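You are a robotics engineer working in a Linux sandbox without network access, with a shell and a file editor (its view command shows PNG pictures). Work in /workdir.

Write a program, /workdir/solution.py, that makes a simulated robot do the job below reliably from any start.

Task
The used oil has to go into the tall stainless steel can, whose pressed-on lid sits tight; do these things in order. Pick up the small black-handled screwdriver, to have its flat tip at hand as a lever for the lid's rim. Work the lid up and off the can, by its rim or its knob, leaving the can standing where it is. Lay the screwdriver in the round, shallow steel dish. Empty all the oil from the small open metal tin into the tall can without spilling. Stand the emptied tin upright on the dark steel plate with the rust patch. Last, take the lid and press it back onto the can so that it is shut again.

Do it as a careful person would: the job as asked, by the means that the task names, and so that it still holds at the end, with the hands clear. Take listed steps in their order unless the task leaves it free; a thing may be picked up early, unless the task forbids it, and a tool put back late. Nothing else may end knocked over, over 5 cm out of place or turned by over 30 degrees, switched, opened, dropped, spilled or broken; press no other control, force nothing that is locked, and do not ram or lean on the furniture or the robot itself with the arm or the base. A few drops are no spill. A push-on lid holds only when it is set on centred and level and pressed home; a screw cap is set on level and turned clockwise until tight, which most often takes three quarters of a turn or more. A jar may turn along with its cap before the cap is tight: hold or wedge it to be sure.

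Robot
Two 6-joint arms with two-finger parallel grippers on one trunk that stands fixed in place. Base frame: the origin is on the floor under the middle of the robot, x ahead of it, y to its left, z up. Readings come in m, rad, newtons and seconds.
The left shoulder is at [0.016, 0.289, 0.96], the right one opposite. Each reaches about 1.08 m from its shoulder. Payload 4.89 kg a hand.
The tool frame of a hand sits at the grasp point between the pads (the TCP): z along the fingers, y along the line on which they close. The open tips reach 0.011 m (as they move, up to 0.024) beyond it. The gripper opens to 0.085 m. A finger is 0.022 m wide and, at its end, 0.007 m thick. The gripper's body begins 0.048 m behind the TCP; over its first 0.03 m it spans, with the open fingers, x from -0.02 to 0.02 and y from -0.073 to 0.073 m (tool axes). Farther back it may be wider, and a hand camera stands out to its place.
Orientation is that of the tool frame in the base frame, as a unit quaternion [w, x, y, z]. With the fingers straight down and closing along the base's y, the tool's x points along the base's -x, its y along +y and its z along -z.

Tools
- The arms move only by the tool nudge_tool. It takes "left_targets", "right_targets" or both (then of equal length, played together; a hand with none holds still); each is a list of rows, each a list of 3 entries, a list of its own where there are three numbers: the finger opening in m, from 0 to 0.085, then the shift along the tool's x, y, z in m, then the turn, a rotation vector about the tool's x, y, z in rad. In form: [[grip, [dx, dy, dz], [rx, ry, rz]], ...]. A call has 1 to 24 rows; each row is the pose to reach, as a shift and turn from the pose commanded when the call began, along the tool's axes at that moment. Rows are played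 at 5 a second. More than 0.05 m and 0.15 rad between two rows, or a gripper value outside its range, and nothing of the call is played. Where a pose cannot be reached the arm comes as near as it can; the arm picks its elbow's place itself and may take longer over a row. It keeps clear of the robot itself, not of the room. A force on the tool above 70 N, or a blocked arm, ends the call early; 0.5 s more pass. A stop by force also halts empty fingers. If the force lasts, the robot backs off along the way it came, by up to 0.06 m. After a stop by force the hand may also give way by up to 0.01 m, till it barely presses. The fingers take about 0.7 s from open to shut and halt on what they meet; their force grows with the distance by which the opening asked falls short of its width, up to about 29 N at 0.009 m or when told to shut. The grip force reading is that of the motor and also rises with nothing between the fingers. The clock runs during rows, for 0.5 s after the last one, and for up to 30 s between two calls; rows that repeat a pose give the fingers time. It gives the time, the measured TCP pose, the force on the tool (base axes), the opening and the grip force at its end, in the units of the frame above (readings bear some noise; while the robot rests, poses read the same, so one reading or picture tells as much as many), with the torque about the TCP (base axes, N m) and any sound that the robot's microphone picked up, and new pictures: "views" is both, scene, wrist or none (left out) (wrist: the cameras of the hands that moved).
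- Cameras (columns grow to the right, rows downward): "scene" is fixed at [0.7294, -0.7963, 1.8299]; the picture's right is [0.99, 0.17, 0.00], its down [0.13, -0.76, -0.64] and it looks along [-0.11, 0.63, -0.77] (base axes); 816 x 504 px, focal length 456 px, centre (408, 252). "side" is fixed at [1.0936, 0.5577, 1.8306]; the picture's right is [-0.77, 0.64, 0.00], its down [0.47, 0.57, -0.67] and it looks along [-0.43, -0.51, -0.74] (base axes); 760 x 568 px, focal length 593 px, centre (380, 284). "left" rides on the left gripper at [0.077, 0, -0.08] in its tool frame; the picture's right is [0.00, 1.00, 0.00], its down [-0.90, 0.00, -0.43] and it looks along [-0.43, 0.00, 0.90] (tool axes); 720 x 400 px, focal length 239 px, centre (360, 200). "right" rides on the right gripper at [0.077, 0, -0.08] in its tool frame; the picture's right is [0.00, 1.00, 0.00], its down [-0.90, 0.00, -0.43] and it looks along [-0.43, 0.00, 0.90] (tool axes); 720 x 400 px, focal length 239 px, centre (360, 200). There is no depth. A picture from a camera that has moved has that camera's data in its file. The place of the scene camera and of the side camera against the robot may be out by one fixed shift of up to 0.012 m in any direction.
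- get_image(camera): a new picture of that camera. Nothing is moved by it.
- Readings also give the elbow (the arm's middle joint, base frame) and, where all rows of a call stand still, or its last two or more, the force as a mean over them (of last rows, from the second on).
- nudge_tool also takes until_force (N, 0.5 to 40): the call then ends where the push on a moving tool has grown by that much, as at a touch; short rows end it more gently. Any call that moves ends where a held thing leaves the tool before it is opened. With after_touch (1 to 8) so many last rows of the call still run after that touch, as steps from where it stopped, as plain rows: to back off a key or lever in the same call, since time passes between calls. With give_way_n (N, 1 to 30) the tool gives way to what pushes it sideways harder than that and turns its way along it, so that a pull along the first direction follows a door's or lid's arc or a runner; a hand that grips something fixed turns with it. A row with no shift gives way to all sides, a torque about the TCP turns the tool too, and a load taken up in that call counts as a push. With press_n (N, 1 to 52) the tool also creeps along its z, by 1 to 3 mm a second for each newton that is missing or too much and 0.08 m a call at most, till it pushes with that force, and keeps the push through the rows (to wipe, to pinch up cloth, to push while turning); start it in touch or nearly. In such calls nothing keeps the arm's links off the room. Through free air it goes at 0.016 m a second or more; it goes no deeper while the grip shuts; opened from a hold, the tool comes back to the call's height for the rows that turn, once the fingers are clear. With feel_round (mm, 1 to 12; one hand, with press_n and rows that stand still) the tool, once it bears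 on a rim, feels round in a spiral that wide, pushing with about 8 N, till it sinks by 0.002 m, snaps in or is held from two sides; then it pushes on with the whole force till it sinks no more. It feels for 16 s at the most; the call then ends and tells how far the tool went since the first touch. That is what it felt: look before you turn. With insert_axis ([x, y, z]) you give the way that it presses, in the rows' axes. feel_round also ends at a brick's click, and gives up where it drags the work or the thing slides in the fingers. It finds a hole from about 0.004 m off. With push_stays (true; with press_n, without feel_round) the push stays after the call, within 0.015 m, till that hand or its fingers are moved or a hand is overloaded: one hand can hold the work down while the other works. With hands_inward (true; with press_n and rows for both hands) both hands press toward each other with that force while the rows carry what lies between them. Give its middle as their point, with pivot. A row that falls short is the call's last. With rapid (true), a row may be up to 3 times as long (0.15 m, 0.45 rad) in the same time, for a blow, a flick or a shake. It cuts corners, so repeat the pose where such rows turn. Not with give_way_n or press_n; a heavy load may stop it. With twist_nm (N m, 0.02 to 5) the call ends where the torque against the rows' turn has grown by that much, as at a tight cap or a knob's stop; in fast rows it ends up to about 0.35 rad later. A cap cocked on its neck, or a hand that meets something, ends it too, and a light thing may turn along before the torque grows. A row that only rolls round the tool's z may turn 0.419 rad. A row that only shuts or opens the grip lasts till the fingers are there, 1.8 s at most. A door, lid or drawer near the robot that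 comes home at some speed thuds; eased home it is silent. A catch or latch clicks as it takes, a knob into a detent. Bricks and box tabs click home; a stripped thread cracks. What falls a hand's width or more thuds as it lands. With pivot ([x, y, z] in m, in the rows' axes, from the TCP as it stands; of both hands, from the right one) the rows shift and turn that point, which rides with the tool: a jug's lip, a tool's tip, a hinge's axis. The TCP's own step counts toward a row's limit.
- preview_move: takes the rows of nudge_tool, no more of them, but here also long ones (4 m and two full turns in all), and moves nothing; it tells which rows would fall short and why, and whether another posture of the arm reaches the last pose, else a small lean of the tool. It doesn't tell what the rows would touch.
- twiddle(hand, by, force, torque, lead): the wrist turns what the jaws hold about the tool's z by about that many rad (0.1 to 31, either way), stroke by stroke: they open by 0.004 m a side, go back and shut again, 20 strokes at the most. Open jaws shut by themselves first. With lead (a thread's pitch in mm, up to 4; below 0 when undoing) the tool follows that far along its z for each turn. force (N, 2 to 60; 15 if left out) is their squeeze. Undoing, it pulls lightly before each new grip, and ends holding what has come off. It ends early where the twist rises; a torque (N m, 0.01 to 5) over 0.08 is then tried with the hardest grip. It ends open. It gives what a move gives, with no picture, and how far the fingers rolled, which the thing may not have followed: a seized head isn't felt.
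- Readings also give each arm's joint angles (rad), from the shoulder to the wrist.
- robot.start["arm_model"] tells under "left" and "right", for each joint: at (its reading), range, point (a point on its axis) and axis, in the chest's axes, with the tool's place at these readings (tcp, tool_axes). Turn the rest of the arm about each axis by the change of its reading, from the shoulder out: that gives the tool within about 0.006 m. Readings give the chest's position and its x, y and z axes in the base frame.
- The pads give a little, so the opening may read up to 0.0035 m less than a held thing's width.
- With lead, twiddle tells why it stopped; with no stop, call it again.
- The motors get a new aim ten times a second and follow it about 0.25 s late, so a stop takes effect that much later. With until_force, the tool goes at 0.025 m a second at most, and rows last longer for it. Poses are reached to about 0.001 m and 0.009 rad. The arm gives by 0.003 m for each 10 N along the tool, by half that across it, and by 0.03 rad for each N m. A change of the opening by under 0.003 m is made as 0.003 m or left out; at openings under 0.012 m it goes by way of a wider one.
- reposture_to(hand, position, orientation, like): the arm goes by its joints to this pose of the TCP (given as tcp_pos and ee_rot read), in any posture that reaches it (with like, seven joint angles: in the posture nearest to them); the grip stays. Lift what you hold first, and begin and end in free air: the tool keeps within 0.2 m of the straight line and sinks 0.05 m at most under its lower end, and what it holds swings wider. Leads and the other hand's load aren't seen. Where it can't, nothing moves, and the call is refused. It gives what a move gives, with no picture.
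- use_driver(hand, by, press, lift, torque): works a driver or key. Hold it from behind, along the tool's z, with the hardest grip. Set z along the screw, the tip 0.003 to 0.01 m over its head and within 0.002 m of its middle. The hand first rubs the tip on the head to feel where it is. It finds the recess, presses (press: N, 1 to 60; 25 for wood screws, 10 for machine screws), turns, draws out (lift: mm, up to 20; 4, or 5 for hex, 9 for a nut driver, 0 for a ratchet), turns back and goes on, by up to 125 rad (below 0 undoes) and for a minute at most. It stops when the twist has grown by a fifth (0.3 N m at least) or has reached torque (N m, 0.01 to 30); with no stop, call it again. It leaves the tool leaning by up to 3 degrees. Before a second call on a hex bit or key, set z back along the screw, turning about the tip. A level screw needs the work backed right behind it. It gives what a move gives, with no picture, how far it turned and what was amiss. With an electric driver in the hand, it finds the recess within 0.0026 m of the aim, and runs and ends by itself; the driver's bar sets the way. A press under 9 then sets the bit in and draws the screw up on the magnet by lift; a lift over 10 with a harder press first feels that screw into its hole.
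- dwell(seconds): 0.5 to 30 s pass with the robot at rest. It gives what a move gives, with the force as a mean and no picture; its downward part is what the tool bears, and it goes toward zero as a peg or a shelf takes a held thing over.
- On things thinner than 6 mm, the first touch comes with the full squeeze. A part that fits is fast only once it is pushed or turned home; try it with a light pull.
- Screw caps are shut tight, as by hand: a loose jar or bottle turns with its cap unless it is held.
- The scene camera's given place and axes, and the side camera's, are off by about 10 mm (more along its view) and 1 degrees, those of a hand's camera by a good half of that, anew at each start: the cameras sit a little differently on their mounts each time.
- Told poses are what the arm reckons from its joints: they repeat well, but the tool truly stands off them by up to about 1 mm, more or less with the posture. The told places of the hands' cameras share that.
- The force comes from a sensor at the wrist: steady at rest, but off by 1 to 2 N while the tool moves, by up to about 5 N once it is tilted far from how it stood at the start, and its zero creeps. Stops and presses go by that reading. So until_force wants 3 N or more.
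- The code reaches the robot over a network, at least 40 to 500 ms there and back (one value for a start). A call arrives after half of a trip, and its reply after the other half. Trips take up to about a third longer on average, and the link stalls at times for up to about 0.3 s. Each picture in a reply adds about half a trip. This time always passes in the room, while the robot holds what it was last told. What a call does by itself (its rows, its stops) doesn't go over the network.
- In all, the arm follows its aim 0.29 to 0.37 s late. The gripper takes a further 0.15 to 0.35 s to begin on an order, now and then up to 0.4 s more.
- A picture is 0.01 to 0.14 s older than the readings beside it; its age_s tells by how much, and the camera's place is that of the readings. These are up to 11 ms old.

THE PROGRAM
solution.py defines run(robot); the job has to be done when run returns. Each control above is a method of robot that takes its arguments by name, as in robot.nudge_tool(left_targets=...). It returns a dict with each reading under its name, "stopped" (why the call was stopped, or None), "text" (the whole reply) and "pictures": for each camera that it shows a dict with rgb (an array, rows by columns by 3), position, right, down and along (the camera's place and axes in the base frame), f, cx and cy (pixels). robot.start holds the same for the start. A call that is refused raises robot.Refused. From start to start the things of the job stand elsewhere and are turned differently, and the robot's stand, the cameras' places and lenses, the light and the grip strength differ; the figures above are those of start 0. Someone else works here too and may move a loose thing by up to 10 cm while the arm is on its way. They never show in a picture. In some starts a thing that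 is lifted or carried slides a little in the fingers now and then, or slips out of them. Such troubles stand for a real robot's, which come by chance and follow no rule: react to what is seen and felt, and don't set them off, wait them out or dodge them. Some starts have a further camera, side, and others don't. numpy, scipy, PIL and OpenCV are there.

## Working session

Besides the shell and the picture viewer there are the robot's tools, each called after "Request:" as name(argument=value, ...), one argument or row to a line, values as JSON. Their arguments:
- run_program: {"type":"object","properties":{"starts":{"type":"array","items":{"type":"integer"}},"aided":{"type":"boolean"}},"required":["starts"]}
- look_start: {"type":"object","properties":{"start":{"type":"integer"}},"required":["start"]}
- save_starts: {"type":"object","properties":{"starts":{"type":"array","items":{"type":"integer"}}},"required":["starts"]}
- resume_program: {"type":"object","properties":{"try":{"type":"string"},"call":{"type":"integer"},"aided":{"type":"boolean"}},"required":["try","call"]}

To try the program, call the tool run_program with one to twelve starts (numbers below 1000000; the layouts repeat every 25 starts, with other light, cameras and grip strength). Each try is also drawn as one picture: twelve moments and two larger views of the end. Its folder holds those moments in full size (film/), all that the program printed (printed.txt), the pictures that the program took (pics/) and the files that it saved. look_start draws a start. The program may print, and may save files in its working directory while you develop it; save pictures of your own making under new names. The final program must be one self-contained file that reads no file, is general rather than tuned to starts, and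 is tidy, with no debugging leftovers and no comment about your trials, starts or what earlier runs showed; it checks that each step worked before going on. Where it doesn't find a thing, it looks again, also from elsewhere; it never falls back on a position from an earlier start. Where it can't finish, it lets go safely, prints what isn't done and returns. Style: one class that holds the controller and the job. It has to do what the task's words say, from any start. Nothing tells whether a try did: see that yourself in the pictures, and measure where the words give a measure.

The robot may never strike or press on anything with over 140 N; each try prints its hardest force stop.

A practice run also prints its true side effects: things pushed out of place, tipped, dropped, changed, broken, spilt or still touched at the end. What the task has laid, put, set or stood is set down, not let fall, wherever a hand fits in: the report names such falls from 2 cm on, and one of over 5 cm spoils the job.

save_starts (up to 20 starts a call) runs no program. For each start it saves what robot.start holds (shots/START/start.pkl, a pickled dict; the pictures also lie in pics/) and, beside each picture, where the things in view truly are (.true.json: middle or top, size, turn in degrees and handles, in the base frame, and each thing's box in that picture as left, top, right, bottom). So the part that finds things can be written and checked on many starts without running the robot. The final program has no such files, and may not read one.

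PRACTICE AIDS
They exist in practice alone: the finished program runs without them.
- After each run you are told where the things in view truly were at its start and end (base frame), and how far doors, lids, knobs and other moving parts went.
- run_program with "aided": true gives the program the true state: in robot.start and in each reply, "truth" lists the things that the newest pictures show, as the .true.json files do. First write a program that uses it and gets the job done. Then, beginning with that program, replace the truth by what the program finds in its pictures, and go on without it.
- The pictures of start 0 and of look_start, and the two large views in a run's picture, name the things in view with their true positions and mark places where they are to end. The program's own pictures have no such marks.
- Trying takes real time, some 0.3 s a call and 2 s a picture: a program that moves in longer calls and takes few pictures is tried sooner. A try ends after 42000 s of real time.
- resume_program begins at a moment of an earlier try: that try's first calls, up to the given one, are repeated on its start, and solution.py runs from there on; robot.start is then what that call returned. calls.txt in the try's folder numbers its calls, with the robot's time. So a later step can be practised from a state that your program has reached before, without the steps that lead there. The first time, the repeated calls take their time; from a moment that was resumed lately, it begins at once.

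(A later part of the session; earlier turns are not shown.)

```bash
cd /workdir && cat src/a_head.py src/b_motion.py; cat dev8.py dev1.py
```

```text
"""Empty the tin of used oil into the tall can and shut the can again."""
import itertools

import cv2
import numpy as np
from scipy.optimize import least_squares

HANDS = ("left", "right")
UP = np.array([0.0, 0.0, 1.0])

# Heights over the floor and sizes of the things, in metres.
BENCH = 0.88
TRAVEL = BENCH + 0.29
CAN_RADIUS, CAN_TOP = 0.0585, BENCH + 0.182
LID_RADIUS, LID_SEAT = 0.063, BENCH + 0.162
LID_HEIGHT, KNOB_HEIGHT = 0.027, 0.044
TIN_RADIUS, TIN_HEIGHT, TIN_GRASP = 0.033, 0.042, 0.024
DISH_RADIUS, DISH_HEIGHT, DISH_FLOOR = 0.075, 0.042, 0.0135
PLATE_LENGTH, PLATE_WIDTH, PLATE_HEIGHT = 0.14, 0.09, 0.01
DRIVER_LENGTH, HANDLE_LENGTH, HANDLE_WIDTH = 0.081, 0.048, 0.013
SIZES = {"lid": (LID_RADIUS, KNOB_HEIGHT), "can": (CAN_RADIUS, CAN_TOP - BENCH), "tin": (TIN_RADIUS, TIN_HEIGHT),
         "dish": (DISH_RADIUS, DISH_HEIGHT), "plate": (0.083, PLATE_HEIGHT), "screwdriver": (0.057, HANDLE_WIDTH)}
GRIP_WIDTH = {"screwdriver": HANDLE_WIDTH, "lid": 0.0225, "tin": 2 * TIN_RADIUS}
WIDE_OPEN, MOST_SAG = 0.085, 0.03

# A hand's camera in the tool frame, and a line of sight from it that passes clear of the fingers.
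CAMERA, SIGHT = np.array([0.077, 0.0, -0.08]), np.array([-0.225, 0.0, 0.974])

# The left hand's poses for the survey (the right one keeps beside it): x, y, z, lean, roll.
SURVEY = ((0.58, 0.42, 1.20, 35, 0), (0.72, 0.30, 1.22, 0, 0), (0.70, 0.14, 1.22, 0, 90),
          (0.62, 0.16, 1.22, 15, 145), (0.50, 0.40, 1.20, 45, 145))

# The hand as balls in the tool frame: x, y, z, radius; a finger's have their y from its pad, and no x.
FINGER_BALLS = ((0.003, 0.008, 0.006), (0.006, -0.014, 0.008), (0.014, -0.034, 0.013))
HAND_BALLS = np.array([
    [0, 0.052, -0.055, 0.022], [0, -0.052, -0.055, 0.022], [0, 0, -0.085, 0.04], [0, 0, -0.13, 0.042],
    [0, 0, -0.18, 0.046], [0, 0, -0.242, 0.062], [0.08, 0, -0.087, 0.023], [-0.042, 0, -0.11, 0.025]])


def turn(vector):
    """The rotation matrix of a rotation vector."""
    return cv2.Rodrigues(np.asarray(vector, float))[0]


def turn_vector(rotation):
    """The rotation vector of a rotation matrix."""
    return cv2.Rodrigues(np.ascontiguousarray(rotation))[0].ravel()


def yaw(degrees):
    return turn(UP * np.radians(degrees))


def heading(degrees):
    return yaw(degrees)[:, 0]


def bearing(vector):
    return np.degrees(np.arctan2(vector[1], vector[0]))


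def aim(azimuth, lean, roll=0.0):
    """Fingers leaning from straight down toward an azimuth; with no roll the camera hangs below them."""
    return yaw(azimuth) @ turn([0, np.radians(180 - lean), 0]) @ yaw(roll)


def at(place, height):
    return np.array([place[0], place[1], height], float)


def apart(a, b):
    return float(np.hypot(a[0] - b[0], a[1] - b[1]))


def grid(middle, halves, step):
    """Points on a level plane around a middle; the first index runs along x."""
    x, y = (np.arange(-round(half / step), round(half / step) + 1) * step for half in np.broadcast_to(halves, 2))
    return np.stack(np.broadcast_arrays(x[:, None], y, 0.0), axis=2) + middle


def summit(scores):
    """The place of a map's highest point, between its cells, and a matrix for how sharp it is; None at the border."""
    i, j = np.unravel_index(scores.argmax(), scores.shape)
    if not (0 < i < scores.shape[0] - 1 and 0 < j < scores.shape[1] - 1):
        return None
    near = scores[i - 1:i + 2, j - 1:j + 2].astype(float)
    twist = (near[0, 0] + near[2, 2] - near[0, 2] - near[2, 0]) / 4
    bend = -np.array([[np.diff(near[:, 1], 2)[0], twist], [twist, np.diff(near[1], 2)[0]]])
    values, vectors = np.linalg.eigh(bend)
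    if values[0] <= 1e-6:
        return None
    slope = np.array([near[2, 1] - near[0, 1], near[1, 2] - near[1, 0]]) / 2
    return [i, j] + np.linalg.solve(bend, slope).clip(-1, 1), vectors * np.sqrt(values / values[1]) @ vectors.T


def circle(radius):
    """An outline as two rows of complex numbers: its points and its directions."""
    around = np.exp(2j * np.pi * np.arange(720) / 720)
    return np.array([radius * around, 1j * around])


def strokes(*ends):
    """An outline of straight strokes, each from one complex point to another."""
    parts = [(np.linspace(a, b, int(abs(b - a) / 0.0004)), (b - a) / abs(b - a)) for a, b in ends]
    return np.hstack([[points, np.full(len(points), direction)] for points, direction in parts])


def box(length, width):
    corners = [complex(x * length, y * width) / 2 for x, y in ((1, 1), (-1, 1), (-1, -1), (1, -1))]
    return list(zip(corners, corners[1:] + corners[:1]))


# What each thing looks like: its outlines (height over its foot, weight, line), the turn after which it looks the
# same again, and the score from which it counts as seen.
SHAPES = {
    "lid": ([(0.0245, 0.45, circle(0.06)), (0.028, 0.35, circle(0.031)), (0.0415, 0.2, circle(0.0112))], 0, 0.22),
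    "can": ([(0.1805, 1, circle(0.0573))], 0, 0.5),
    "tin": ([(TIN_HEIGHT, 1, circle(0.0321))], 0, 0.3),
    "tin's floor": ([(0.001, 1, circle(0.031))], 0, 0.25),
    "dish": ([(DISH_HEIGHT, 0.5, circle(DISH_RADIUS)), (DISH_FLOOR, 0.5, circle(0.0635))], 0, 0.25),
    "plate": ([(PLATE_HEIGHT, 1, strokes(*box(PLATE_LENGTH, PLATE_WIDTH)))], 180, 0.2),
    "screwdriver": ([(HANDLE_WIDTH / 2, 1, strokes(*box(HANDLE_LENGTH, HANDLE_WIDTH), *(
        (HANDLE_LENGTH / 2 + side, DRIVER_LENGTH - HANDLE_LENGTH / 2 + side) for side in (-0.002j, 0.002j))))],
        360, 0.22)}

# The fit of its outlines from which a half hidden thing counts as still in its place.
UNMOVED = {"lid": 0.12, "can": 0.4, "tin": 0.35, "dish": 0.3, "plate": 0.11}

# The black of the handle and the plate's rust: a mixture of red, green and blue, its blur, the contrast that is
# enough, spots on the mark, spots around it, and how those are summed up.
MARKS = {"screwdriver": ([0, -1, 0], 0.002, 0.35, [-0.016, 0, 0.016], strokes(*box(0.068, 0.028))[0, ::16], np.mean),
         "plate": ([1, -1, 0], 0.008, 0.15, [0], strokes(*box(0.125, 0.085))[0, ::50], np.max)}


class OilJob:
    """The controller of both arms and the job that they do."""

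    def __init__(self, robot):
        self.robot = robot
        self.reply = robot.start
        self.arms = {hand: self.read_arm(robot.start, hand) for hand in HANDS}
        self.home = {hand: self.joints(hand) for hand in HANDS}
        self.aimed = {hand: self.pose(hand) for hand in HANDS}
        self.opening = dict.fromkeys(HANDS, WIDE_OPEN)
        self.held = dict.fromkeys(HANDS)
        self.grasp_axes = {}
        self.sag = {}
        self.mount = {hand: np.zeros(6) for hand in HANDS}
        self.wood = {}
        self.views = []
        self.corner = None
        self.bare = None
        self.places = {}
        self.turns = {}
        self.lost = set(SIZES)
        self.doubted = UP
        self.lid_fast = True
        self.driver_tip = None
        self.driver_used = False
        self.sense = -1
        self.failures = 0

    # ------------------------------------------------------------------ readings

    def pose(self, hand):
        w, *axis = self.reply[hand + "_ee_rot"]
        length = max(np.linalg.norm(axis), 1e-12)
        return (np.array(self.reply[hand + "_tcp_pos"], float),
                turn(np.array(axis) * 2 * np.arctan2(length, w) / length))

    def joints(self, hand):
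        return np.array(self.reply[hand + "_joint angles"], float)[self.arms[hand]["moving"]]

    def gap(self, hand):
        return self.reply[hand + "_finger_gap"]

    def lift_force(self, hand):
        """The mean upward force on the resting tool."""
        self.note(self.robot.dwell(seconds=0.5))
        return self.reply[hand + "_ft_force"][2]

    def note(self, reply):
        """Take in a reply: its readings, the lid's sounds, and whether a hand has lost its load."""
        self.reply = {**self.reply, **reply}
        heard = " ".join(line for line in reply["text"].splitlines() if line.startswith("heard"))
        if "pop" in heard or "snap" in heard:
            self.lid_fast = heard.rfind("snap") > heard.rfind("pop")
        for hand, name in self.held.items():
            told = "left the tool" in (reply["stopped"] or "") and hand + " hand" in reply["stopped"]
            if name and (told or self.gap(hand) < 0.5 * GRIP_WIDTH[name]):
                self.held[hand] = None
                self.aimed = {each: self.pose(each) for each in HANDS}
                place = self.aimed[hand][0]
                on_can = name == "lid" and apart(place, self.places["can"]) < 0.04
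                self.places[name] = at(place, LID_SEAT if on_can else BENCH)
                raise RuntimeError(f"the {name} slipped out of the {hand} hand")

    # ------------------------------------------------------------------ kinematics and clearance

    @staticmethod
    def read_arm(start, hand):
        model = start["arm_model"][hand]
        moving = [i for i, (low, high) in enumerate(model["range"]) if high > low]
        chest, origin = np.array(start["chest axes"], float).T, np.array(start["chest position"], float)
        axes = np.array(model["axis"], float)[moving] @ chest.T
        left, _, right = np.linalg.svd(chest @ np.array(model["tool_axes"], float).T)
        return {"moving": moving, "at": np.array(model["at"], float)[moving],
                "range": np.array(model["range"], float)[moving],
                "points": np.array(model["point"], float)[moving] @ chest.T + origin,
                "axes": axes / np.linalg.norm(axes, axis=1, keepdims=True),
                "tcp": chest @ np.array(model["tcp"], float) + origin, "tool": left @ right}

    def forward(self, hand, angles):
        """The tool's place and axes, and each joint's point and axis, at these joint angles."""
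        arm = self.arms[hand]
        rotation, shift, points, axes = np.eye(3), np.zeros(3), [], []
        for point, axis, angle in zip(arm["points"], arm["axes"], angles - arm["at"]):
            points.append(rotation @ point + shift)
            axes.append(rotation @ axis)
            rotation = rotation @ turn(axis * angle)
            shift = points[-1] - rotation @ point
        return rotation @ arm["tcp"] + shift, rotation @ arm["tool"], np.array(points), np.array(axes)

    def inverse(self, hand, place, axes, near=None):
        """Joint angles for a pose, or None. With near, the wrist keeps its winding."""
        angles = (self.home[hand] if near is None else near).copy()
        if near is None:
            _, rest, _, hinges = self.forward(hand, angles)
            winding = np.sign(hinges[5] @ rest[:, 2])
            swing = np.cross(rest[:, 2], axes[:, 2])
            rest = turn(swing * np.arccos(np.clip(rest[:, 2] @ axes[:, 2], -1, 1))
                        / max(np.linalg.norm(swing), 1e-9)) @ rest
            angles[5] += winding * np.radians(bearing(rest.T @ axes[:, 0]))
        for _ in range(40):
            now, tool, points, hinges = self.forward(hand, angles)
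            error = np.r_[place - now, 0.3 * turn_vector(axes @ tool.T)]
            if np.linalg.norm(error) < 2e-4:
                if near is None:
                    angles[5] = (angles[5] + np.pi) % (2 * np.pi) - np.pi
                return angles if self.joint_room(hand, angles) > 0 else None
            jacobian = np.vstack([np.cross(hinges, now - points).T, 0.3 * hinges.T])
            step = jacobian.T @ np.linalg.solve(jacobian @ jacobian.T + 1e-4 * np.eye(6), error)
            angles += step * min(1.0, 0.4 / np.abs(step).max())
        return None

    def joint_room(self, hand, angles):
        """How far, in rad, the arm is from its joints' stops, a stretched elbow and a straight wrist."""
        low, high = self.arms[hand]["range"].T
        return min((angles - low).min() - 0.04, (high - angles).min() - 0.04, angles[2] - 0.25,
                   np.sin(angles[4]) - 0.3)

    def obstacles(self, but=()):
        """What stands on the bench, and last the bench itself, as rows of x, y, radius, top, wall thickness."""
        rows = [[*place[:2], SIZES[name][0], place[2] + SIZES[name][1], 0.009 if name == "dish" else 9.0]
                for name, place in self.places.items()
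                if name not in but and name not in self.held.values() and SIZES[name][1] > 0.02]
        return np.array(rows + [[0.0, 0.0, 9.0, BENCH, 9.0]])

    def clearance(self, hand, angles, opening, but=()):
        """The least distance of hand and forearm from the bench and what stands on it."""
        place, axes, points, _ = self.forward(hand, angles)
        longer = 0.01 * (1 - (opening / WIDE_OPEN) ** 2)
        fingers = [[x, side * (opening / 2 + out), z + longer, radius] for side in (-1, 1) for x in (-0.006, 0.006)
                   for out, z, radius in FINGER_BALLS]
        balls = np.vstack([fingers, HAND_BALLS])
        centres = np.vstack([balls[:, :3] @ axes.T + place, points[3], points[4]])
        radii = np.r_[balls[:, 3], 0.068, 0.068]
        things = self.obstacles(but)
        aside = np.linalg.norm(centres[:, None, :2] - things[:, :2], axis=2) - things[:, 2]
        aside, above = np.maximum(aside, -aside - things[:, 4]), centres[:, None, 2] - things[:, 3]
        gaps = np.hypot(np.maximum(aside, 0), np.maximum(above, 0)) - radii[:, None]
        gaps[:len(fingers), -1] = 1.0
        return gaps.min()

    def load_clearance(self, name, poses):
        """The same for a thing that is carried through these poses and may hang low in the fingers."""
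        places, things = np.array([place for place, _ in poses])[:, None], self.obstacles()
        aside = np.linalg.norm(places[..., :2] - things[:, :2], axis=2) - things[:, 2] - SIZES[name][0]
        return np.maximum(aside, places[..., 2] - SIZES[name][1] - MOST_SAG - things[:, 3]).min()

    def merit(self, hand, poses, opening, but=(), angles=None):
        """How well the arm passes through these poses in turn; not above zero where it cannot."""
        worst = 1.0
        for place, axes in poses:
            angles = self.inverse(hand, place, axes, angles)
            if angles is None:
                return -1.0
            worst = min(worst, self.joint_room(hand, angles) / 0.15,
                        self.clearance(hand, angles, opening, but) / 0.025)
        return worst

    def outward(self, hand, place):
        """The azimuth from an arm's foot to a place."""
        return bearing(at(place, 0) - at(self.arms[hand]["points"][0], 0))

    @staticmethod
    def best(choices, merit, what):
        """The first choice with full merit, else the one with most."""
        found, most = None, 0.0
        for choice in choices:
            value = merit(choice)
            if value >= 1.0:
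                return choice
            if value > most:
                found, most = choice, value
        if found is None:
            raise RuntimeError("there is no safe way to " + what)
        return found

    # ------------------------------------------------------------------ motion

    def line(self, hand, place=None, axes=None, step=0.04, rows=1, start=None):
        """Poses along a straight line; what is left out stays as it is."""
        place0, axes0 = start or self.aimed[hand]
        shift = np.zeros(3) if place is None else place - place0
        swing = np.zeros(3) if axes is None else turn_vector(axes @ axes0.T)
        rows = max(rows, int(np.ceil(max(np.linalg.norm(shift) / step, np.linalg.norm(swing) / (3 * step)))))
        return [(place0 + shift * share, turn(swing * share) @ axes0) for share in np.arange(1, rows + 1) / rows]

    def gentle(self, hand, place, axes=None, start=None):
        """Poses along a straight line that begins and ends slowly."""
        fine = self.line(hand, place, axes, 0.001, start=start)
        shares = np.linspace(0, 1, len(fine) // 20 + 4)[1:]
        return [fine[int(round((len(fine) - 1) * share ** 2 * (3 - 2 * share)))] for share in shares]

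    def across(self, hand, start, goal, begin, end):
        """Poses along a straight line, turning as the joints do from begin to end, so the wrist winds its open way."""
        path, pose = [], start
        for share in np.arange(1, 61) / 60:
            further = goal if share == 1 else (start[0] + (goal[0] - start[0]) * share,
                                               self.forward(hand, begin + (end - begin) * share)[1])
            if (share == 1 or np.linalg.norm(further[0] - pose[0]) > (0.018 if self.held[hand] else 0.034)
                    or np.linalg.norm(turn_vector(further[1] @ pose[1].T)) > 0.09):
                path += self.line(hand, *further, step=0.048, start=pose)
                pose = further
        return path

    def route(self, hand, place, axes):
        """Poses up, across and down to a pose.

        A load is carried low where the way is free; else the way leads over the can, or as high as the arm reaches.
        """
        (place0, axes0), load = self.aimed[hand], self.held[hand]
        begin, end = self.joints(hand), self.inverse(hand, place, axes)
        if end is None:
            raise RuntimeError(f"the {hand} hand cannot reach {place.round(2)}")

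        def legs(height, back=0.0):
            first = at(place0 - heading(self.outward(hand, place0)) * back, max(place0[2], height)), axes0
            last = at(place, max(place[2], height)), axes
            if load in ("tin", "lid"):
                return (self.gentle(hand, *first), self.gentle(hand, *last, start=first),
                        self.gentle(hand, place, start=last))
            return (self.line(hand, *first), self.across(hand, first, last, begin, end),
                    self.line(hand, place, start=last))

        def merit(up, over):
            opening = GRIP_WIDTH.get(load, self.opening[hand])
            return self.merit(hand, up[-1:] + over[::2] + over[-1:], opening, angles=begin)

        for height in (BENCH + 0.1, BENCH + 0.17) if load else ():
            up, over, down = legs(height)
            if self.load_clearance(load, up[-1:] + over) > 0.015 and merit(up, over) > 0.7:
                return up + over + down
        for lower, back in ((0.02 * bool(load), 0), (0.04, 0), (0.08, 0), (0.12, 0), (0, 0.06)):
            up, over, down = legs(TRAVEL - lower, back)
            if load in ("tin", "lid") or merit(up, over) > 0:
                break
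        return up + over + down

    def play(self, paths, **options):
        """Run the hands' poses together; tells whether a touch that was asked for ended them early."""
        count = max(map(len, paths.values()))
        paths = {hand: path + path[-1:] * (count - len(path)) for hand, path in paths.items()}
        for first in range(0, count, 24):
            targets = {}
            for hand, path in paths.items():
                place0, axes0 = self.aimed[hand]
                targets[hand + "_targets"] = [
                    [self.opening[hand], (axes0.T @ (place - place0)).tolist(), turn_vector(axes0.T @ axes).tolist()]
                    for place, axes in path[first:first + 24]]
            self.note(self.robot.nudge_tool(**targets, **options))
            stopped = self.reply["stopped"]
            for hand, path in paths.items():
                self.aimed[hand] = self.pose(hand) if stopped else path[first:first + 24][-1]
            if stopped and not options:
                raise RuntimeError(stopped)
            if stopped:
                return True
        for hand in paths:
            if np.linalg.norm(self.aimed[hand][0] - self.pose(hand)[0]) > 0.025:
                self.aimed[hand] = self.pose(hand)
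                raise RuntimeError(f"the {hand} hand did not get where it was sent")
        return False

    def move(self, hand, place=None, axes=None, step=0.04, rows=1, **options):
        return self.play({hand: self.line(hand, place, axes, step, rows)}, **options)

    def shift(self, hand, by, **options):
        return self.move(hand, self.aimed[hand][0] + by, **options)

    def go(self, hand, place, axes):
        self.play({hand: self.route(hand, place, axes)})

    def grip(self, hand, opening):
        self.opening[hand] = opening
        self.move(hand, rows=2)

    def rest(self, hand):
        """Take a hand out of the way to its own side: in front of the bench, or with a load over it."""
        place = self.aimed[hand][0]
        if "can" in self.places and place[2] < CAN_TOP and apart(place, self.places["can"]) < 0.13:
            self.shift(hand, heading(bearing(place - self.places["can"])) * 0.025, step=0.01)
        side = self.arms[hand]["points"][0][1]
        place = (self.corner[0] + 0.19, 1.15 * side, TRAVEL - 0.07) if self.held[hand] else (0.48, side, TRAVEL + 0.05)
        self.go(hand, np.array(place), aim(0, 20))
VARS=VARIANTS
class P(Dev):
    def state(s):
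        s.note(s.robot.get_image(camera='left')); l=s.tr['lid']; c=s.tr['can']
        return '%d/%d/%d'%(round((l['centre'][2]-c['centre'][2]-0.093)*1e3),l['tilt'],c['tilt'])
    def note(s,r):
        for l in r['text'].split('\n'):
            if l.startswith('heard'): s.ev.append(l[7:])
        Dev.note(s,r)
    ev=[]
    def lever_once(s, azimuth, rim, firmness):
        s.ev.append('L%d'%firmness); s.f=firmness-1
        s.f0={h:np.array(s.reply[h+'_ft_force']) for h in HANDS}; s.lev=(azimuth,True,rim)
        s.note(s.robot.get_image(camera='right')); d=s.tr['screwdriver']; p,A=s.pose('right')
        s.say('lever rim',round(rim,4),'drv in tool',(A.T@(np.array(d['centre'])-p)*1e3).round(1),d['yaw'],d['tilt'],d['foot_top_z'],'tip',(s.driver_tip*1e3).round(1))
        try: s.lever2(azimuth,rim)
        finally: s.lev=None
    def lever2(s,azimuth,rim):
        v=dict(h=0.0015,sq=0.007,top=12.5,rows=10,lift=0.005,lift2=0.005,hold=0); v.update(s.v); ev=s.ev; v['h']+=0.0015*s.f; v['sq']+=0.0007*s.f
        if v.get('fork') and not s.f: s.shift('left',UP*v['fork'])
        toward, low = heading(azimuth), s.aimed["left"][0][2]
        s.play({hand: s.line(hand, s.aimed[hand][0] + toward * 0.022 * sign, step=0.003) for hand, sign in (("right", 1), ("left", -1))}, until_force=4)
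        tip, squeeze = at(s.blade(), rim + v['h']), toward * v['sq']
        s.move("right", *s.lever_pose(tip, azimuth, -5), rows=3)
        s.play({"right": s.line("right", s.aimed["right"][0] + squeeze, rows=4), "left": s.line("left", at(s.aimed["left"][0] - squeeze, low - 0.002), rows=4)})
        for rise in (3, 11):
            ev.append('r%d'%rise); s.move("right", *s.lever_pose(tip + squeeze, azimuth, rise), rows=4)
            if not s.lid_fast:
                if v['top']: ev.append('top'); s.move("right", *s.lever_pose(tip + squeeze, azimuth, v['top']+(rise-3)/2), rows=4)
                break
        ev.append(s.state()); ev.append('relax'); on=not s.lid_fast
        s.play({"right": s.line("right", at(s.pose("right")[0], s.aimed["right"][0][2] + v['lift']*on), rows=v['rows']),
                "left": s.line("left", at(s.pose("left")[0] + toward * 0.001, low), rows=v['rows'])})
        ev.append('lift'); s.shift("right", UP * v['lift2']*on, rows=3); ev.append(s.state())
        s.move("right", *s.lever_pose(at(s.blade(), rim - 0.006), azimuth, -5), rows=8)
        s.play({hand: s.line(hand, s.aimed[hand][0] + toward * 0.007 * sign) for hand, sign in (("right", -1), ("left", 1))})
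    def resnap(s):
        s.state(); top=at(s.tr['lid']['centre'],LID_SEAT+KNOB_HEIGHT+0.024); A=aim(-60,15)
        s.go('left',top+UP*0.03-A[:,2]*0.024+UP*-0.024,A); s.grip('left',0.0); f=s.lift_force('left')
        s.shift('left',-UP*0.04,step=0.005,until_force=5)
        for _ in range(10):
            if s.lid_fast or s.reply['left_ft_force'][2]-f>48: break
            s.shift('left',-UP*0.003,rows=2)
        F=s.reply['left_ft_force'][2]-f; s.shift('left',UP*0.05,step=0.01); return F
def run(robot):
    s=P(robot); s.v={}
    for v in VARS:
        s.v=v; s.ev.clear(); r=''
        try:
            if not s.lid_fast: s.resnap()
            s.take_driver(); s.ev.clear(); s.pry_lid(); r='ok'
        except RuntimeError as e:
            r='FAIL' if 'still fast' in str(e) else 'ERR '+str(e)[:30]
            if r!='FAIL': s.clear_hands(False)
        s.say('>>>',r,v,' '.join(s.ev),s.tr['can']['yaw'] if 'can' in s.tr else '')
import pickle
np.set_printoptions(precision=4,suppress=True,linewidth=200)
class Dev(OilJob):
    dump=[]; tr={}; log=open('log.txt','w')
    def say(s,*a): print(s.reply['time_s'],*a,file=s.log,flush=True)
    def note(s,r):
        t=r.get('truth')
        if isinstance(t,dict): t=t.get('things',t)
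        for x in t or []:
            n=x['name']
            k='lid' if 'can lid' in n else 'can' if 'rag can' in n else 'screwdriver' if 'screwdriver' in n else 'dish' if 'dish' in n else 'tin' if 'oil tin' in n else 'plate' if 'rusty' in n else None
            if k: s.tr[k]=x
        h=[l for l in r['text'].split('\n') if l.startswith('heard')]
        if h: s.say('   ',h)
        if r['stopped'] and 'changed by as much' not in r['stopped']: s.say('    STOP',r['stopped'][:150])
        OilJob.note(s,r)
    def look(s,h):
        v=OilJob.look(s,h); pic=dict(s.reply['pictures'][h]); pic['rgb']=cv2.imencode('.png',pic['rgb'])[1]
        s.dump.append(dict(hand=h,pic=pic,pose=s.pose(h),gap=s.gap(h),truth=dict(s.tr),tag=None)); return v
    def locate(s,name,views,middle,halves):
        p,a,sc=OilJob.locate(s,name,views,middle,halves); e=''
        if len(views)==1: s.dump[-1]['tag']=(name,middle,dict(s.places),dict(s.held))
        if name in s.tr:
            c=np.array(s.tr[name]['centre']); y=s.tr[name]['yaw']
            if name=='screwdriver': c=c-heading(y)*0.0165
            e='err %s %s'%(((p-c)[:2]*1000).round(1),round((a-y+180)%360-180) if name=='screwdriver' else '')
        s.say('see',len(s.dump)-1,name,p.round(4),a,'score %.2f'%sc,e); return p,a,sc
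    def in_mouth(s,v):
        o=OilJob.in_mouth(s,v); s.say('oil,wood',np.round(o,3)); return o
    def take(s,hand,name,*a):
        f=OilJob.take(s,hand,name,*a); s.say('took',name,s.pose(hand)[0],s.pose(hand)[1][2].round(2),s.gap(hand),'F0',f); return f
    def lift_force(s,h):
        f=OilJob.lift_force(s,h); s.say('    Fz',h,f); return f
    def let_go(s,hand,foot):
        s.say('let go',s.held[hand],foot,'dz',round(1000*(s.pose(hand)[0]-s.hold_at(s.held[hand],foot,s.pose(hand)[1]))[2],1),np.round(s.reply[hand+'_ft_force'],1)); OilJob.let_go(s,hand,foot)
    def check(s,name,view):
        f=lambda d:s.match(name,[view],s.places[name]+d,0.006,0.0005,[s.turns[name]])[0][2]
        s.say('check',len(s.dump)-1,name,'%.2f'%f(0),'off',*['%.2f'%max(f(heading(a)*r) for a in range(0,360,60)) for r in (0.02,0.06)])
        return OilJob.check(s,name,view)
    def best(s,choices,merit,what):
        c=OilJob.best(choices,merit,what); m=merit(c)
        if m<0.6: s.say('tight',what,round(m,2))
        return c
    def feel_for_seat(s,place,axes):
        t=s.reply['time_s']; r=OilJob.feel_for_seat(s,place,axes); s.say('seat',r,'%.0fs'%(s.reply['time_s']-t),((s.pose('left')[0]-place)*1e3).round(1)); return r
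    lev=None
    def lever_once(s,az,rim,*a):
        s.say('lever',az,round(rim,4),*a)
        if s.lev is None or s.lev[2]!=rim: s.f0={h:np.array(s.reply[h+'_ft_force']) for h in HANDS}
        s.lev=(az,True,rim)
        try: return OilJob.lever_once(s,az,rim,*a)
        finally: s.lev=(az,False,rim)
    def play(s,paths,**k):
        try: st=OilJob.play(s,paths,**k)
        except RuntimeError as e:
            s.say('  ERR',e,{h:(p[-1][0].round(3),s.pose(h)[0].round(3),s.joints(h).round(2)) for h,p in paths.items()}); s.say(s.reply['text'][:600]); raise
        if s.lev and s.lev[1]:
            u=heading(s.lev[0]); v=heading(s.lev[0]+90); o=[]; c=at(s.places['can'],0)
            for h in ('right','left'):
                f=np.array(s.reply[h+'_ft_force'])-s.f0[h]; p=s.blade() if h=='right' else s.pose(h)[0]; e=s.pose(h)[0]-s.aimed[h][0]
                o+=['%s u%6.1f v%5.1f z%7.1f e%5.1f %4.1f F %5.1f %5.1f %5.1f |'%(h[0],(p-c)@u*1e3,(p-c)@v*1e3,p[2]*1e3,e@u*1e3,e[2]*1e3,f@u,f@v,f[2])]
            s.say(*o,'gap %.1f'%(s.gap('right')*1e3))
        return st
_print=print
def print(*a,**k):
    if 'file' not in k: _print('>>>',*a,file=Dev.log,flush=True)
    _print(*a,**k)
def run(robot):
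    s=Dev(robot)
    try: s.work()
    finally: pickle.dump(s.dump,open('views.pkl','wb')); pickle.dump((s.mount,s.wood),open('mount.pkl','wb'))
```

```bash
cd /workdir && cat src/c_vision.py src/d_find.py; cat lint.py sm.sh
```

```text
    # ------------------------------------------------------------------ pictures

    def look(self, hand):
        """A picture from the camera of a hand at rest, with all that is needed to measure in it."""
        self.note(self.robot.dwell(seconds=0.5))
        self.aimed[hand] = self.pose(hand)
        self.note(self.robot.get_image(camera=hand))
        return self.view(hand, self.reply["pictures"][hand], self.pose(hand), self.gap(hand))

    @staticmethod
    def view(hand, picture, tool, gap):
        rgb = np.asarray(picture["rgb"], np.float32)
        return {"hand": hand, "rgb": rgb, "grey": rgb.mean(axis=2), "tool": tool, "gap": gap, "f": picture["f"],
                "eye": np.array(picture["position"], float), "middle": np.array([picture["cx"], picture["cy"]]) - 0.5,
                "frame": np.array([picture[axis] for axis in ("right", "down", "along")], float).T}

    def camera(self, view, mount=None):
        """Place and axes of a view's camera, corrected for how it sits on the hand."""
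        mount = self.mount[view["hand"]] if mount is None else mount
        return view["eye"] + view["frame"] @ mount[:3], view["frame"] @ turn(mount[3:])

    def project(self, view, points):
        eye, frame = self.camera(view)
        local = (points - eye) @ frame
        return (local[..., :2] * view["f"] / np.maximum(local[..., 2:], 1e-3) + view["middle"]).astype(np.float32)

    def back_project(self, view, pixels, height, mount=None):
        """Where the rays through these pixels meet a level plane."""
        eye, frame = self.camera(view, mount)
        rays = (pixels - view["middle"]) / view["f"] @ frame[:, :2].T + frame[:, 2]
        return eye + rays * (height - eye[2]) / np.minimum(rays[..., 2:], -1e-3)

    def unhidden(self, view):
        """1 where the hand's own fingers leave the picture free."""
        place, axes = view["tool"]
        half = view["gap"] / 2
        reach = 0.025 - 0.014 * (view["gap"] / WIDE_OPEN) ** 2
        pad = [(0.012, half, half + 0.009, reach), (0.012, half, half + 0.016, -0.027)]
        link = [(0.019, half - 0.012, half + 0.02, -0.022), (0.02, 0.0, half + 0.04, -0.06)]
        palm = [(0.035, 0.0, 0.045, -0.05), (0.035, 0.0, 0.045, -0.08)]
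        free = np.ones(view["grey"].shape, np.uint8)
        for side, part in itertools.product((-1, 1), (pad, link, palm)):
            corners = np.array([[x, side * y, z] for wide, *ys, z in part for x in (-wide, wide) for y in ys])
            cv2.fillConvexPoly(free, cv2.convexHull(self.project(view, corners @ axes.T + place)).astype(np.int32), 0)
        free[[0, -1]] = free[:, [0, -1]] = 0
        return cv2.erode(free, np.ones((7, 7), np.uint8)).astype(np.float32)

    def sample(self, view, points, layer="grey"):
        """What the picture shows at a grid of points, and which of them can be seen."""
        pixels = self.project(view, points)
        return (cv2.remap(view[layer], pixels, None, cv2.INTER_LINEAR, borderMode=cv2.BORDER_REPLICATE),
                cv2.remap(self.unhidden(view), pixels, None, cv2.INTER_NEAREST) > 0)

    def calibrate(self, views):
        """Find how a camera sits on its hand: the bench's grain has to agree between all its views."""
        hand, step, half = views[0]["hand"], 0.0015, 14
        points = grid(views[0]["tool"][0] * [0, 0.6, 0] + [0.8, 0, BENCH], (0.27, 0.5), step)
        for search, slack in ((22, 0.003), (6, 0.0008), (3, 0.0004)):
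            flats, usable = [], []
            for view in views:
                flat, seen = self.sample(view, points)
                flat = np.log(flat + 10)
                flats.append(cv2.GaussianBlur(flat, (0, 0), 1.0) - cv2.GaussianBlur(flat, (0, 0), 5))
                sight = self.camera(view)[0] - points
                seen &= sight[..., 2] > 0.5 * np.linalg.norm(sight, axis=2)
                usable.append(cv2.erode(seen.astype(np.uint8), np.ones((2 * half + 1,) * 2, np.uint8)) > 0)
            pairs, edge = [], half + search
            for a, b in itertools.combinations(range(len(views)), 2):
                matches = []
                for i, j in np.argwhere((usable[a] & usable[b])[edge:-edge:20, edge:-edge:20]) * 20 + edge:
                    scores = cv2.matchTemplate(flats[b][i - edge:i + edge + 1, j - edge:j + edge + 1],
                                               flats[a][i - half:i + half + 1, j - half:j + half + 1],
                                               cv2.TM_CCOEFF_NORMED)
                    peak = summit(scores)
                    if peak and scores.max() > 0.7:
                        matches.append((points[i, j], points[i, j] + at(peak[0] - search, 0) * step, peak[1]))
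                if matches:
                    here, there, sharpness = map(np.array, zip(*matches))
                    pairs.append((views[a], self.project(views[a], here), views[b], self.project(views[b], there),
                                  sharpness))
            if sum(len(pair[1]) for pair in pairs) < 40:
                raise RuntimeError(f"the {hand} camera does not see the bench")

            def misfit(mount):
                gaps = [np.einsum("nij,nj->ni", sharpness, (self.back_project(a, in_a, BENCH, mount)
                                                            - self.back_project(b, in_b, BENCH, mount))[:, :2])
                        for a, in_a, b, in_b, sharpness in pairs]
                return np.r_[np.concatenate(gaps).ravel() / slack, mount / 0.02]

            fit = least_squares(misfit, self.mount[hand], loss="cauchy", x_scale=0.01)
            self.mount[hand] = fit.x
        self.wood[hand] = np.log(10 + np.median(np.concatenate(
            [cv2.remap(a["rgb"], in_a[None], None, cv2.INTER_LINEAR)[0] for a, in_a, *_ in pairs]), axis=0))

    # ------------------------------------------------------------------ finding things

    def trust(self, view, points, seen):
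        """How much a view tells of these points: nothing behind the fingers or the can, most from close above."""
        sight = self.camera(view)[0] - points
        distance = np.linalg.norm(sight, axis=2)
        if "can" in self.places and points[0, 0, 2] < LID_SEAT:
            to_can = (self.places["can"] - points)[..., :2]
            along = sight[..., :2] * ((CAN_TOP + 0.01 - points[..., 2:]) / np.maximum(sight[..., 2:], 0.01))
            share = ((to_can * along).sum(axis=2) / (along ** 2).sum(axis=2).clip(1e-9)).clip(0, 1)
            seen = seen & (np.linalg.norm(to_can - along * share[..., None], axis=2) > LID_RADIUS + 0.003)
        return seen * (sight[..., 2] / distance - 0.3).clip(0) / distance ** 2

    def edges(self, views, points, step):
        """Edges that lie in the plane of these points, as doubled directions, and where any view saw it."""
        total, weights = 0, 0
        for view in views:
            flat, seen = self.sample(view, points, "rgb")
            flat = cv2.GaussianBlur(np.log(flat + 20), (0, 0), max(0.7, 0.0007 / step))
            along_x, along_y = np.gradient(flat, step, axis=(0, 1))
            slopes = along_y - 1j * along_x
            weight = self.trust(view, points, seen)
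            strength = (np.abs(slopes) ** 2).mean(axis=2)
            total = total + weight * (slopes ** 2).mean(axis=2) / (strength + (30 + 0.03 / step) ** 2)
            weights = weights + weight
        return total / np.maximum(weights, 1e-6), (weights > 0).astype(float)

    def colours(self, views, points):
        """The logarithm of the colours in a plane against the bench's wood, as most views have them."""
        layers = []
        for view in views:
            flat, seen = self.sample(view, points, "rgb")
            layers.append(np.where(self.trust(view, points, seen)[..., None] > 0.5,
                                   np.log(flat + 10) - self.wood[view["hand"]], np.inf))
        layers = np.sort(layers, axis=0)
        count = np.isfinite(layers).sum(axis=0, keepdims=True)
        middle = sum(np.take_along_axis(layers, index, 0)[0] for index in ((count - 1).clip(0) // 2, count // 2)) / 2
        return np.where(count[0] > 0, middle, 0).astype(np.float32), count[0, ..., 0] > 0

    @staticmethod
    def wooden(colours):
        red, green, blue = np.moveaxis(colours, 2, 0)
        return (np.abs(blue - red) < 0.16) & (np.abs(red - green) < 0.1) & (np.abs(green) < 0.55)

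    def clue(self, name, views, points, step):
        """A function of the turn that tells, from 0 to 1, where on the bench a thing's colours suit it."""
        inside = (points[..., 0] > self.corner[0] + 0.012) & (points[..., 1] < self.corner[1] - 0.012)
        if name not in MARKS or step < 0.001:
            return lambda spin: inside
        mixture, blur, enough, *spots, summary = MARKS[name]
        colours, seen = self.colours(views, points)
        layer = np.where(seen, (colours @ mixture).clip(None, 1.0), float(name == "screwdriver"))
        layer = cv2.GaussianBlur(layer, (0, 0), blur / step)

        def contrast(spin):
            on, off = ([np.roll(layer, (-round(spot.real), -round(spot.imag)), (0, 1))
                        for spot in np.multiply(group, spin / step)] for group in spots)
            return ((np.min(on, axis=0) - summary(off, axis=0)) / enough).clip(0, 1) * inside * seen
        return contrast

    def match(self, name, views, middle, halves, step, turns):
        """Places on a grid and turns at which a thing's outlines lie on edges, and how well; the best come first."""
        outlines = SHAPES[name][0]
        rim = int(max(np.abs(outline[0]).max() for *_, outline in outlines) / step) + 2
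        points = grid(middle, np.add(halves, rim * step), step)
        fields = {height: self.edges(views, points + UP * height, step) for height in {line[0] for line in outlines}}
        likely = self.clue(name, views, points + UP * outlines[0][0], step)
        found = []
        for degrees in turns:
            spin = np.exp(1j * np.radians(degrees))
            scores = likely(spin)
            for height, weight, (outline, directions) in outlines:
                field, seen = fields[height]
                cells = tuple(np.round(part / step).astype(int) + rim for part in ((outline * spin).real,
                                                                                   (outline * spin).imag))
                kernel = np.zeros((2 * rim + 1,) * 2, complex)
                np.add.at(kernel, cells, (directions * spin) ** 2 / len(outline))
                along = cv2.filter2D(field.real, -1, kernel.real) + cv2.filter2D(field.imag, -1, kernel.imag)
                scores = scores * (along / cv2.filter2D(seen, -1, np.abs(kernel)).clip(0.7)).clip(0.01) ** weight
            scores = scores[rim:-rim, rim:-rim]
            peak = summit(scores)
            cell = peak[0] if peak else np.unravel_index(scores.argmax(), scores.shape)
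            found.append((at(points[rim, rim, :2] + np.multiply(cell, step), middle[2]), float(degrees), scores.max()))
        return sorted((each for i, each in enumerate(found) if each[2] >= max(
            found[i - 1][2], found[(i + 1) % len(found)][2])), key=lambda each: -each[2])

    def driver_likeness(self, views, place, degrees):
        """How much a place shows a dark handle with sharp sides and a thin shaft before it, from 0 to 1."""
        strip = grid([0.017, 0, HANDLE_WIDTH / 2], (0.037, 0.012), 0.0005)
        x, y = strip[:, 0, 0], strip[0, :, 1]
        colours, seen = self.colours(views, strip @ yaw(degrees).T + place)
        handle, neck = colours[x < 0.02, :, 1], colours[np.abs(x - 0.028) < 0.002, :, 1]
        sides = [(handle[:, np.abs(side * y - 0.01) < 0.0012].mean(axis=1)
                  - handle[:, np.abs(side * y - 0.0025) < 0.0027].mean(axis=1)).clip(0, 0.35).mean() / 0.35
                 for side in (-1, 1)]
        end = neck[:, np.abs(np.abs(y) - 0.005) < 0.0014].mean(axis=0).min() - handle[-6:, np.abs(y) < 0.005].mean()
        across = colours[x > 0.028].mean(axis=0)
        bends = np.abs(across[6:] + across[:-6] - 2 * across[3:-3]).max(axis=1)
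        on, off = bends[np.abs(y[3:-3]) < 0.0032].mean(), bends[np.abs(y[3:-3]) > 0.0048].mean()
        return np.prod(sides) * np.interp(end, (0, 0.3), (0.6, 1)) * on / (on + off + 0.04) * seen.mean() ** 4

    def locate(self, name, views, middle, halves):
        """A thing's foot and turn near a middle that lies at its foot's height, and how sure that is."""
        period, found = SHAPES[name][1], []
        for place, degrees, score in self.match(name, views, middle, halves, 0.002, range(0, max(period, 1), 6))[:6]:
            place, degrees, fit = self.match(name, views, place, 0.004, 0.0005,
                                             degrees + np.arange(-5, 5.1) if period else [0])[0]
            if name != "screwdriver":
                return place, degrees, score
            found.append((place, degrees, fit * self.driver_likeness(views, place, degrees)))
        return max(found, key=lambda each: each[2])

    def survey(self):
        """Look over the bench with the free hands, and find all that is not known."""
        hands = [hand for hand in HANDS if self.held[hand] not in ("tin", "lid")]
        further = 0.03 * np.sin(len(self.views))
        views = []
        for x, y, z, lean, roll in SURVEY:
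            goals = {"left": ([x + further, y, z], roll), "right": ([x + further, y - 0.6, z], -roll)}
            self.play({hand: self.route(hand, np.array(goals[hand][0]), aim(0, lean, goals[hand][1]))
                       for hand in hands})
            views += [self.look(hand) for hand in hands]
        self.views += views
        for hand in hands:
            if hand not in self.wood:
                self.calibrate([view for view in self.views if view["hand"] == hand])
        if self.bare is None:
            self.map_bench(views)
        for name in SIZES:
            if name in self.lost:
                feet = (LID_SEAT, BENCH)[:1 if self.lid_fast else 2] if name == "lid" else (BENCH,)
                place, degrees, score = max((self.locate(name, views, np.array([0.74, 0.0, foot]), (0.24, 0.68))
                                             for foot in feet), key=lambda found: found[2])
                self.record(name, place, degrees)
                if score < 0.5 * SHAPES[name][2]:
                    self.lost.add(name)

    def map_bench(self, views):
        """Find the bench's front left corner, and how much bare wood there is around each of its points."""
        points = grid([0.76, 0.0, BENCH + 0.004], (0.3, 0.7), 0.004)
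        colours, seen = self.colours(views, points)
        colours = cv2.GaussianBlur(colours, (0, 0), 1)
        bare = seen & self.wooden(colours) & (self.edges(views, points, 0.004)[0].real < 0.1)
        greyness = np.median(colours[:, 75:-75, 2] - colours[:, 75:-75, 0], axis=1)
        front = np.argmax(np.cumsum(greyness - np.median(greyness[:12]) / 2)) + 1
        end = np.argmax(np.cumsum(bare[front:].mean(axis=0) - 0.25))
        bare[:front] = bare[:, end:] = False
        self.corner = points[front, end]
        self.bare = points, cv2.distanceTransform(np.pad(bare, 1).astype(np.uint8), cv2.DIST_L2, 5)[1:-1, 1:-1] * 0.004

    def record(self, name, place, degrees):
        self.places[name], self.turns[name] = place, degrees
        self.lost.discard(name)
        if name == "lid" and place[2] == LID_SEAT and self.lid_fast:
            self.record("can", at(place, BENCH), 0.0)

    def grounded(self, name, place):
        """A place at the height of what a loose thing lies on there."""
        if name not in GRIP_WIDTH or place[2] == LID_SEAT:
            return place
        if "dish" in self.places and apart(place, self.places["dish"]) < 0.065:
            return at(place, BENCH + DISH_FLOOR)
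        on_plate = "plate" in self.places and np.all(np.abs(
            (place - self.places["plate"]) @ yaw(self.turns["plate"]))[:2] < (PLATE_LENGTH / 2, PLATE_WIDTH / 2))
        return at(place, BENCH + PLATE_HEIGHT * on_plate)

    def look_at(self, name, hand, ways, distance, aside=(0, 0)):
        """A picture of a thing's last known place, with any load over the bench; ways gives the hand's axes."""
        known = self.places[name]
        top = known + at(aside, SHAPES[name][0][0][0])
        flatter = heading(self.outward(hand, known) - 90) * 0.17 * (self.held[hand] != "tin")
        poses = [(top - axes @ (CAMERA + SIGHT * (distance + back)), axes) for more in range(3)
                 for back in (0, 0.06, 0.12) for axes in (turn(flatter * more) @ way for way in ways(known))]

        def merit(pose):
            over_bench = np.interp(pose[0][0] - self.corner[0], (0, 0.07), (0.4, 1)) if self.held[hand] else 1
            return self.merit(hand, [pose], self.opening[hand]) * over_bench

        self.go(hand, *self.best(poses, merit, "look at the " + name))
        return self.look(hand)

    def find(self, name, hand, ways):
        """Look at a thing from close by till it is where it was last seen, and from elsewhere if need be."""
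        if name in self.lost:
            self.survey()
        near, views = 0.25 if self.held[hand] == "tin" else 0.2, []
        for _ in range(4):
            known = self.places[name]
            for distance, aside in ((near, (0, 0)), (0.33, (0, 0)), (0.3, (-0.05, 0.08)), (0.3, (0.05, -0.08))):
                views.append(self.look_at(name, hand, ways, distance, aside))
                place, degrees, score = self.locate(name, views[-1:], known, 0.13 if distance == near else 0.18)
                if self.grounded(name, place)[2] != place[2]:
                    place, degrees, score = self.locate(name, views[-1:], self.grounded(name, place), 0.02)
                if score > SHAPES[name][2]:
                    break
            doubtful = name == "screwdriver" and len(views) > 2 and score < 0.42
            post = self.standing_driver(views, known) if doubtful else None
            if post is not None:
                self.topple_driver(post)
                views = []
            elif score <= SHAPES[name][2]:
                break
            else:
                self.record(name, place, degrees)
                if apart(known, place) < 0.02:
                    return place
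        self.lost.add(name)
        raise RuntimeError(f"the {name} is not to be seen")

    def standing_driver(self, views, middle):
        """Where all views show a lone dark post, as of the screwdriver on end after a fall; None if nowhere."""
        points, layers = grid(at(middle, BENCH), 0.13, 0.001), []
        disc = cv2.getStructuringElement(cv2.MORPH_ELLIPSE, (25, 25))
        for view, height in itertools.product(views, (0.02, 0.03, 0.042)):
            flat, seen = self.sample(view, points + UP * height)
            dark = cv2.morphologyEx(cv2.GaussianBlur(np.log(flat + 10), (0, 0), 2), cv2.MORPH_BLACKHAT, disc)
            layers.append(np.where(seen, dark, np.inf))
        post = np.where(np.isfinite(layers).mean(axis=0) > 0.7, np.sort(layers, axis=0)[len(layers) // 6], 0)
        post = post - cv2.dilate(post, cv2.circle(np.zeros_like(disc), (12, 12), 12, 1))
        for mirror in ("can", "tin"):
            post[np.linalg.norm((points - self.places[mirror])[..., :2], axis=2) < SIZES[mirror][0] + 0.015] = 0
        return points[np.unravel_index(post.argmax(), post.shape)] if post.max() > 0.26 else None

    def check(self, name, view):
        """Stop where a picture does not show a thing in its place, unless a better look found it there after all."""
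        known = self.places[name]
        fit = self.match(name, [view], known, 0.006, 0.0005, [self.turns[name]])[0][2]
        if fit < UNMOVED[name] and apart(known, self.doubted) > 0.005:
            self.doubted = known
            raise RuntimeError(f"the {name} seems to have been moved")

    def confirm(self, name, base, hand, ways, within):
        """See that a thing which was let go has stayed near the middle of its base; gives the picture."""
        view, goal = self.look_at(name, hand, ways, 0.2), at(self.places[base], self.places[name][2])
        self.check(base, view)
        if (self.locate(name, [view], goal, 0.7 * within)[2] < 0.6 * SHAPES[name][2]
                and apart(self.find(name, hand, ways), goal) > within):
            raise RuntimeError(f"the {name} has not stayed where it was put")
        return view

    def free_spots(self, name, hand):
        """Places on bare wood with room for a thing and clear of the other arm, the roomiest and nearest first."""
        points, room = self.bare
        for other, place in self.places.items():
            if other not in self.held.values():
                room = np.minimum(room, np.linalg.norm(points[..., :2] - place[:2], axis=2) - SIZES[other][0]
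                                  - (0.04 if other in ("can", "tin") else 0))
        room, points = room[::5, ::5].ravel() - SIZES[name][0], points[::5, ::5].reshape(-1, 3)
        beside = np.abs(points[:, 1] - (self.places["can"][1] - 0.15))
        cost = 0.2 * points[:, 0] + 0.1 * beside - np.minimum(room, 0.035)
        usable = (room > 0.005) & (points[:, 1] > -0.25 if hand == "left" else points[:, 1] < 0.05)
        spots = []
        for i in np.argsort(cost):
            if usable[i] and all(apart(points[i], spot) > 0.025 for spot in spots):
                spots.append(at(points[i], BENCH))
        return spots

    def in_mouth(self, view):
        """The shares of the held tin's mouth that show oil, and of its far side that show the bench instead."""
        place, axes = view["tool"]
        disc = grid(UP * (TIN_HEIGHT - TIN_GRASP), TIN_RADIUS, 0.001)
        points = disc @ self.grasp_axes["left"] @ axes.T + place
        colours = np.log(self.sample(view, points, "rgb")[0] + 10) - self.wood["left"]
        inside = np.linalg.norm(disc[..., :2], axis=2) < 0.85 * TIN_RADIUS
        far = disc @ heading(bearing(self.grasp_axes["left"][:, 2])) > 0.68 * TIN_RADIUS
        return (colours[..., 1] - colours[..., 2] > 0.4)[inside].mean(), self.wooden(colours)[inside & far].mean()
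import ast,builtins,symtable
src=open('/workdir/solution.py').read(); t=ast.parse(src)
c=[n for n in t.body if isinstance(n,ast.ClassDef)][0]
meth={f.name for f in c.body if isinstance(f,ast.FunctionDef)}
init=[f for f in c.body if getattr(f,'name','')=='__init__'][0]
attrs=lambda n,k:{a.attr for a in ast.walk(n) if isinstance(a,ast.Attribute) and getattr(a.value,'id','')=='self' and isinstance(a.ctx,k)}
used=attrs(c,ast.Load); print('undefined attrs',used-meth-attrs(init,ast.Store)); print('unused',(meth|attrs(init,ast.Store))-used-{'__init__','work'})
top=symtable.symtable(src,'s','exec'); g={s.get_name() for s in top.get_symbols() if s.is_assigned() or s.is_imported() or s.is_namespace()}
ref=set()
def walk(x):
    for s in x.get_symbols():
        if s.is_referenced() and (x is top or s.is_global()): ref.add(s.get_name())
    for k in x.get_children(): walk(k)
walk(top); print('undefined names',ref-g-set(dir(builtins))); print('unused globals',g-ref-{'run'})
print('long lines',[i+1 for i,l in enumerate(src.split('\n')) if len(l)>120])
for d in $@; do echo "== ${d##*runs/}: $(grep -E "lever |heard" $d/log.txt | grep -v '>>>' | awk '{$1="";printf "%s|",$0}' | sed "s/\['heard: //g; s/'\]//g; s/lever //g; s/ 1\.0[0-9]* / /g") $(grep ' check ' $d/log.txt | awk '{printf "%s %s/%s ",$4,$5,$7}') $(tail -1 $d/calls.txt | cut -d' ' -f2)s"; grep -E '>>>|tight|DROP|seat True [0-9][0-9]|seat True [5-9]|seat False' $d/log.txt | grep -v 'job is done' | cut -c1-130; done
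```

```bash
cd /workdir && ls runs | tail -30; ls runs/072* | head; grep '>>>' runs/072*24*/log.txt | cut -c1-330
```

```text
052_start122
052_start123
052_start124
052_start125
053_start116
053_start120
053_start123
054_start116
055_start116
056_start116
057_start116
058_start116
059_start116
060_start120
061_start120
062_start120
063_start120
064_start120
065_start136
066_start136
067_start136
068_start136
069_start136
070_start136
070_start61
071_start136
071_start61
072_start116
072_start19
072_start24
runs/072_start116:
calls.txt
film
film.png
log.txt
pics
printed.txt
solution.py

runs/072_start19:
123.3 >>> ok {} L1 r3 r11 0/1/1 relax lift 0/1/1 L2 r3 pop top 1/2/1 relax snap lift 0/7/7 L3 r3 pop top 2/2/2 relax lift 5/8/2 78.0
168.5 >>> ok {'fork': -0.004, 'h': 0.0025, 'sq': 0.008} L1 r3 pop top 0/2/2 relax lift 5/7/1 80.0
212.8 >>> ok {} L1 r3 pop top 0/2/1 relax lift 5/6/1 82.0
257.8 >>> ok {'fork': -0.004, 'h': 0.0025, 'sq': 0.008} L1 r3 pop top 0/3/2 relax lift 5/7/2 83.0
302.0 >>> ok {} L1 r3 pop top 0/2/1 relax lift 5/7/1 83.0
347.3 >>> ok {'fork': -0.004, 'h': 0.0025, 'sq': 0.008} L1 r3 pop top 1/2/1 relax lift 5/7/2 84.0
392.5 >>> ok {} L1 r3 pop top 0/2/1 relax lift 4/7/2 85.0
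438.8 >>> ok {'fork': -0.004, 'h': 0.0025, 'sq': 0.008} L1 r3 pop top 0/3/2 relax lift 5/8/2 86.0
483.8 >>> ok {} L1 r3 pop top 1/2/1 relax lift 5/7/1 86.0
529.1 >>> ok {'fork': -0.004, 'h': 0.0025, 'sq': 0.008} L1 r3 pop top 1/2/1 relax lift 5/7/1 87.0
573.6 >>> ok {} L1 r3 pop top 0/2/1 relax lift 5/6/1 88.0
618.7 >>> ok {'fork': -0.004, 'h': 0.0025, 'sq': 0.008} L1 r3 pop top 0/3/2 relax lift 5/7/3 88.0
694.3 >>> FAIL {} L1 r3 pop top 0/2/1 relax snap lift 0/7/6 L2 r3 r11 0/2/1 relax lift 1/2/1 L3 r3 r11 0/3/2 relax lift 1/3/2 88.0
756.9 >>> FAIL {'fork': -0.004, 'h': 0.0025, 'sq': 0.008} L1 r3 r11 0/3/2 relax lift 0/3/2 L2 r3 r11 0/4/3 relax lift 0/4/3 L3 r3 r11 1/5/3 relax lift 0/5/4 88.0
818.6 >>> FAIL {} L1 r3 r11 1/2/1 relax lift 1/2/1 L2 r3 r11 0/3/2 relax lift 0/3/2 L3 r3 r11 0/4/3 relax lift 0/4/3 87.0
881.1 >>> FAIL {'fork': -0.004, 'h': 0.0025, 'sq': 0.008} L1 r3 r11 0/3/2 relax lift 0/3/2 L2 r3 r11 0/4/3 relax lift 0/4/3 L3 r3 r11 1/4/3 relax lift 1/5/3 87.0
```

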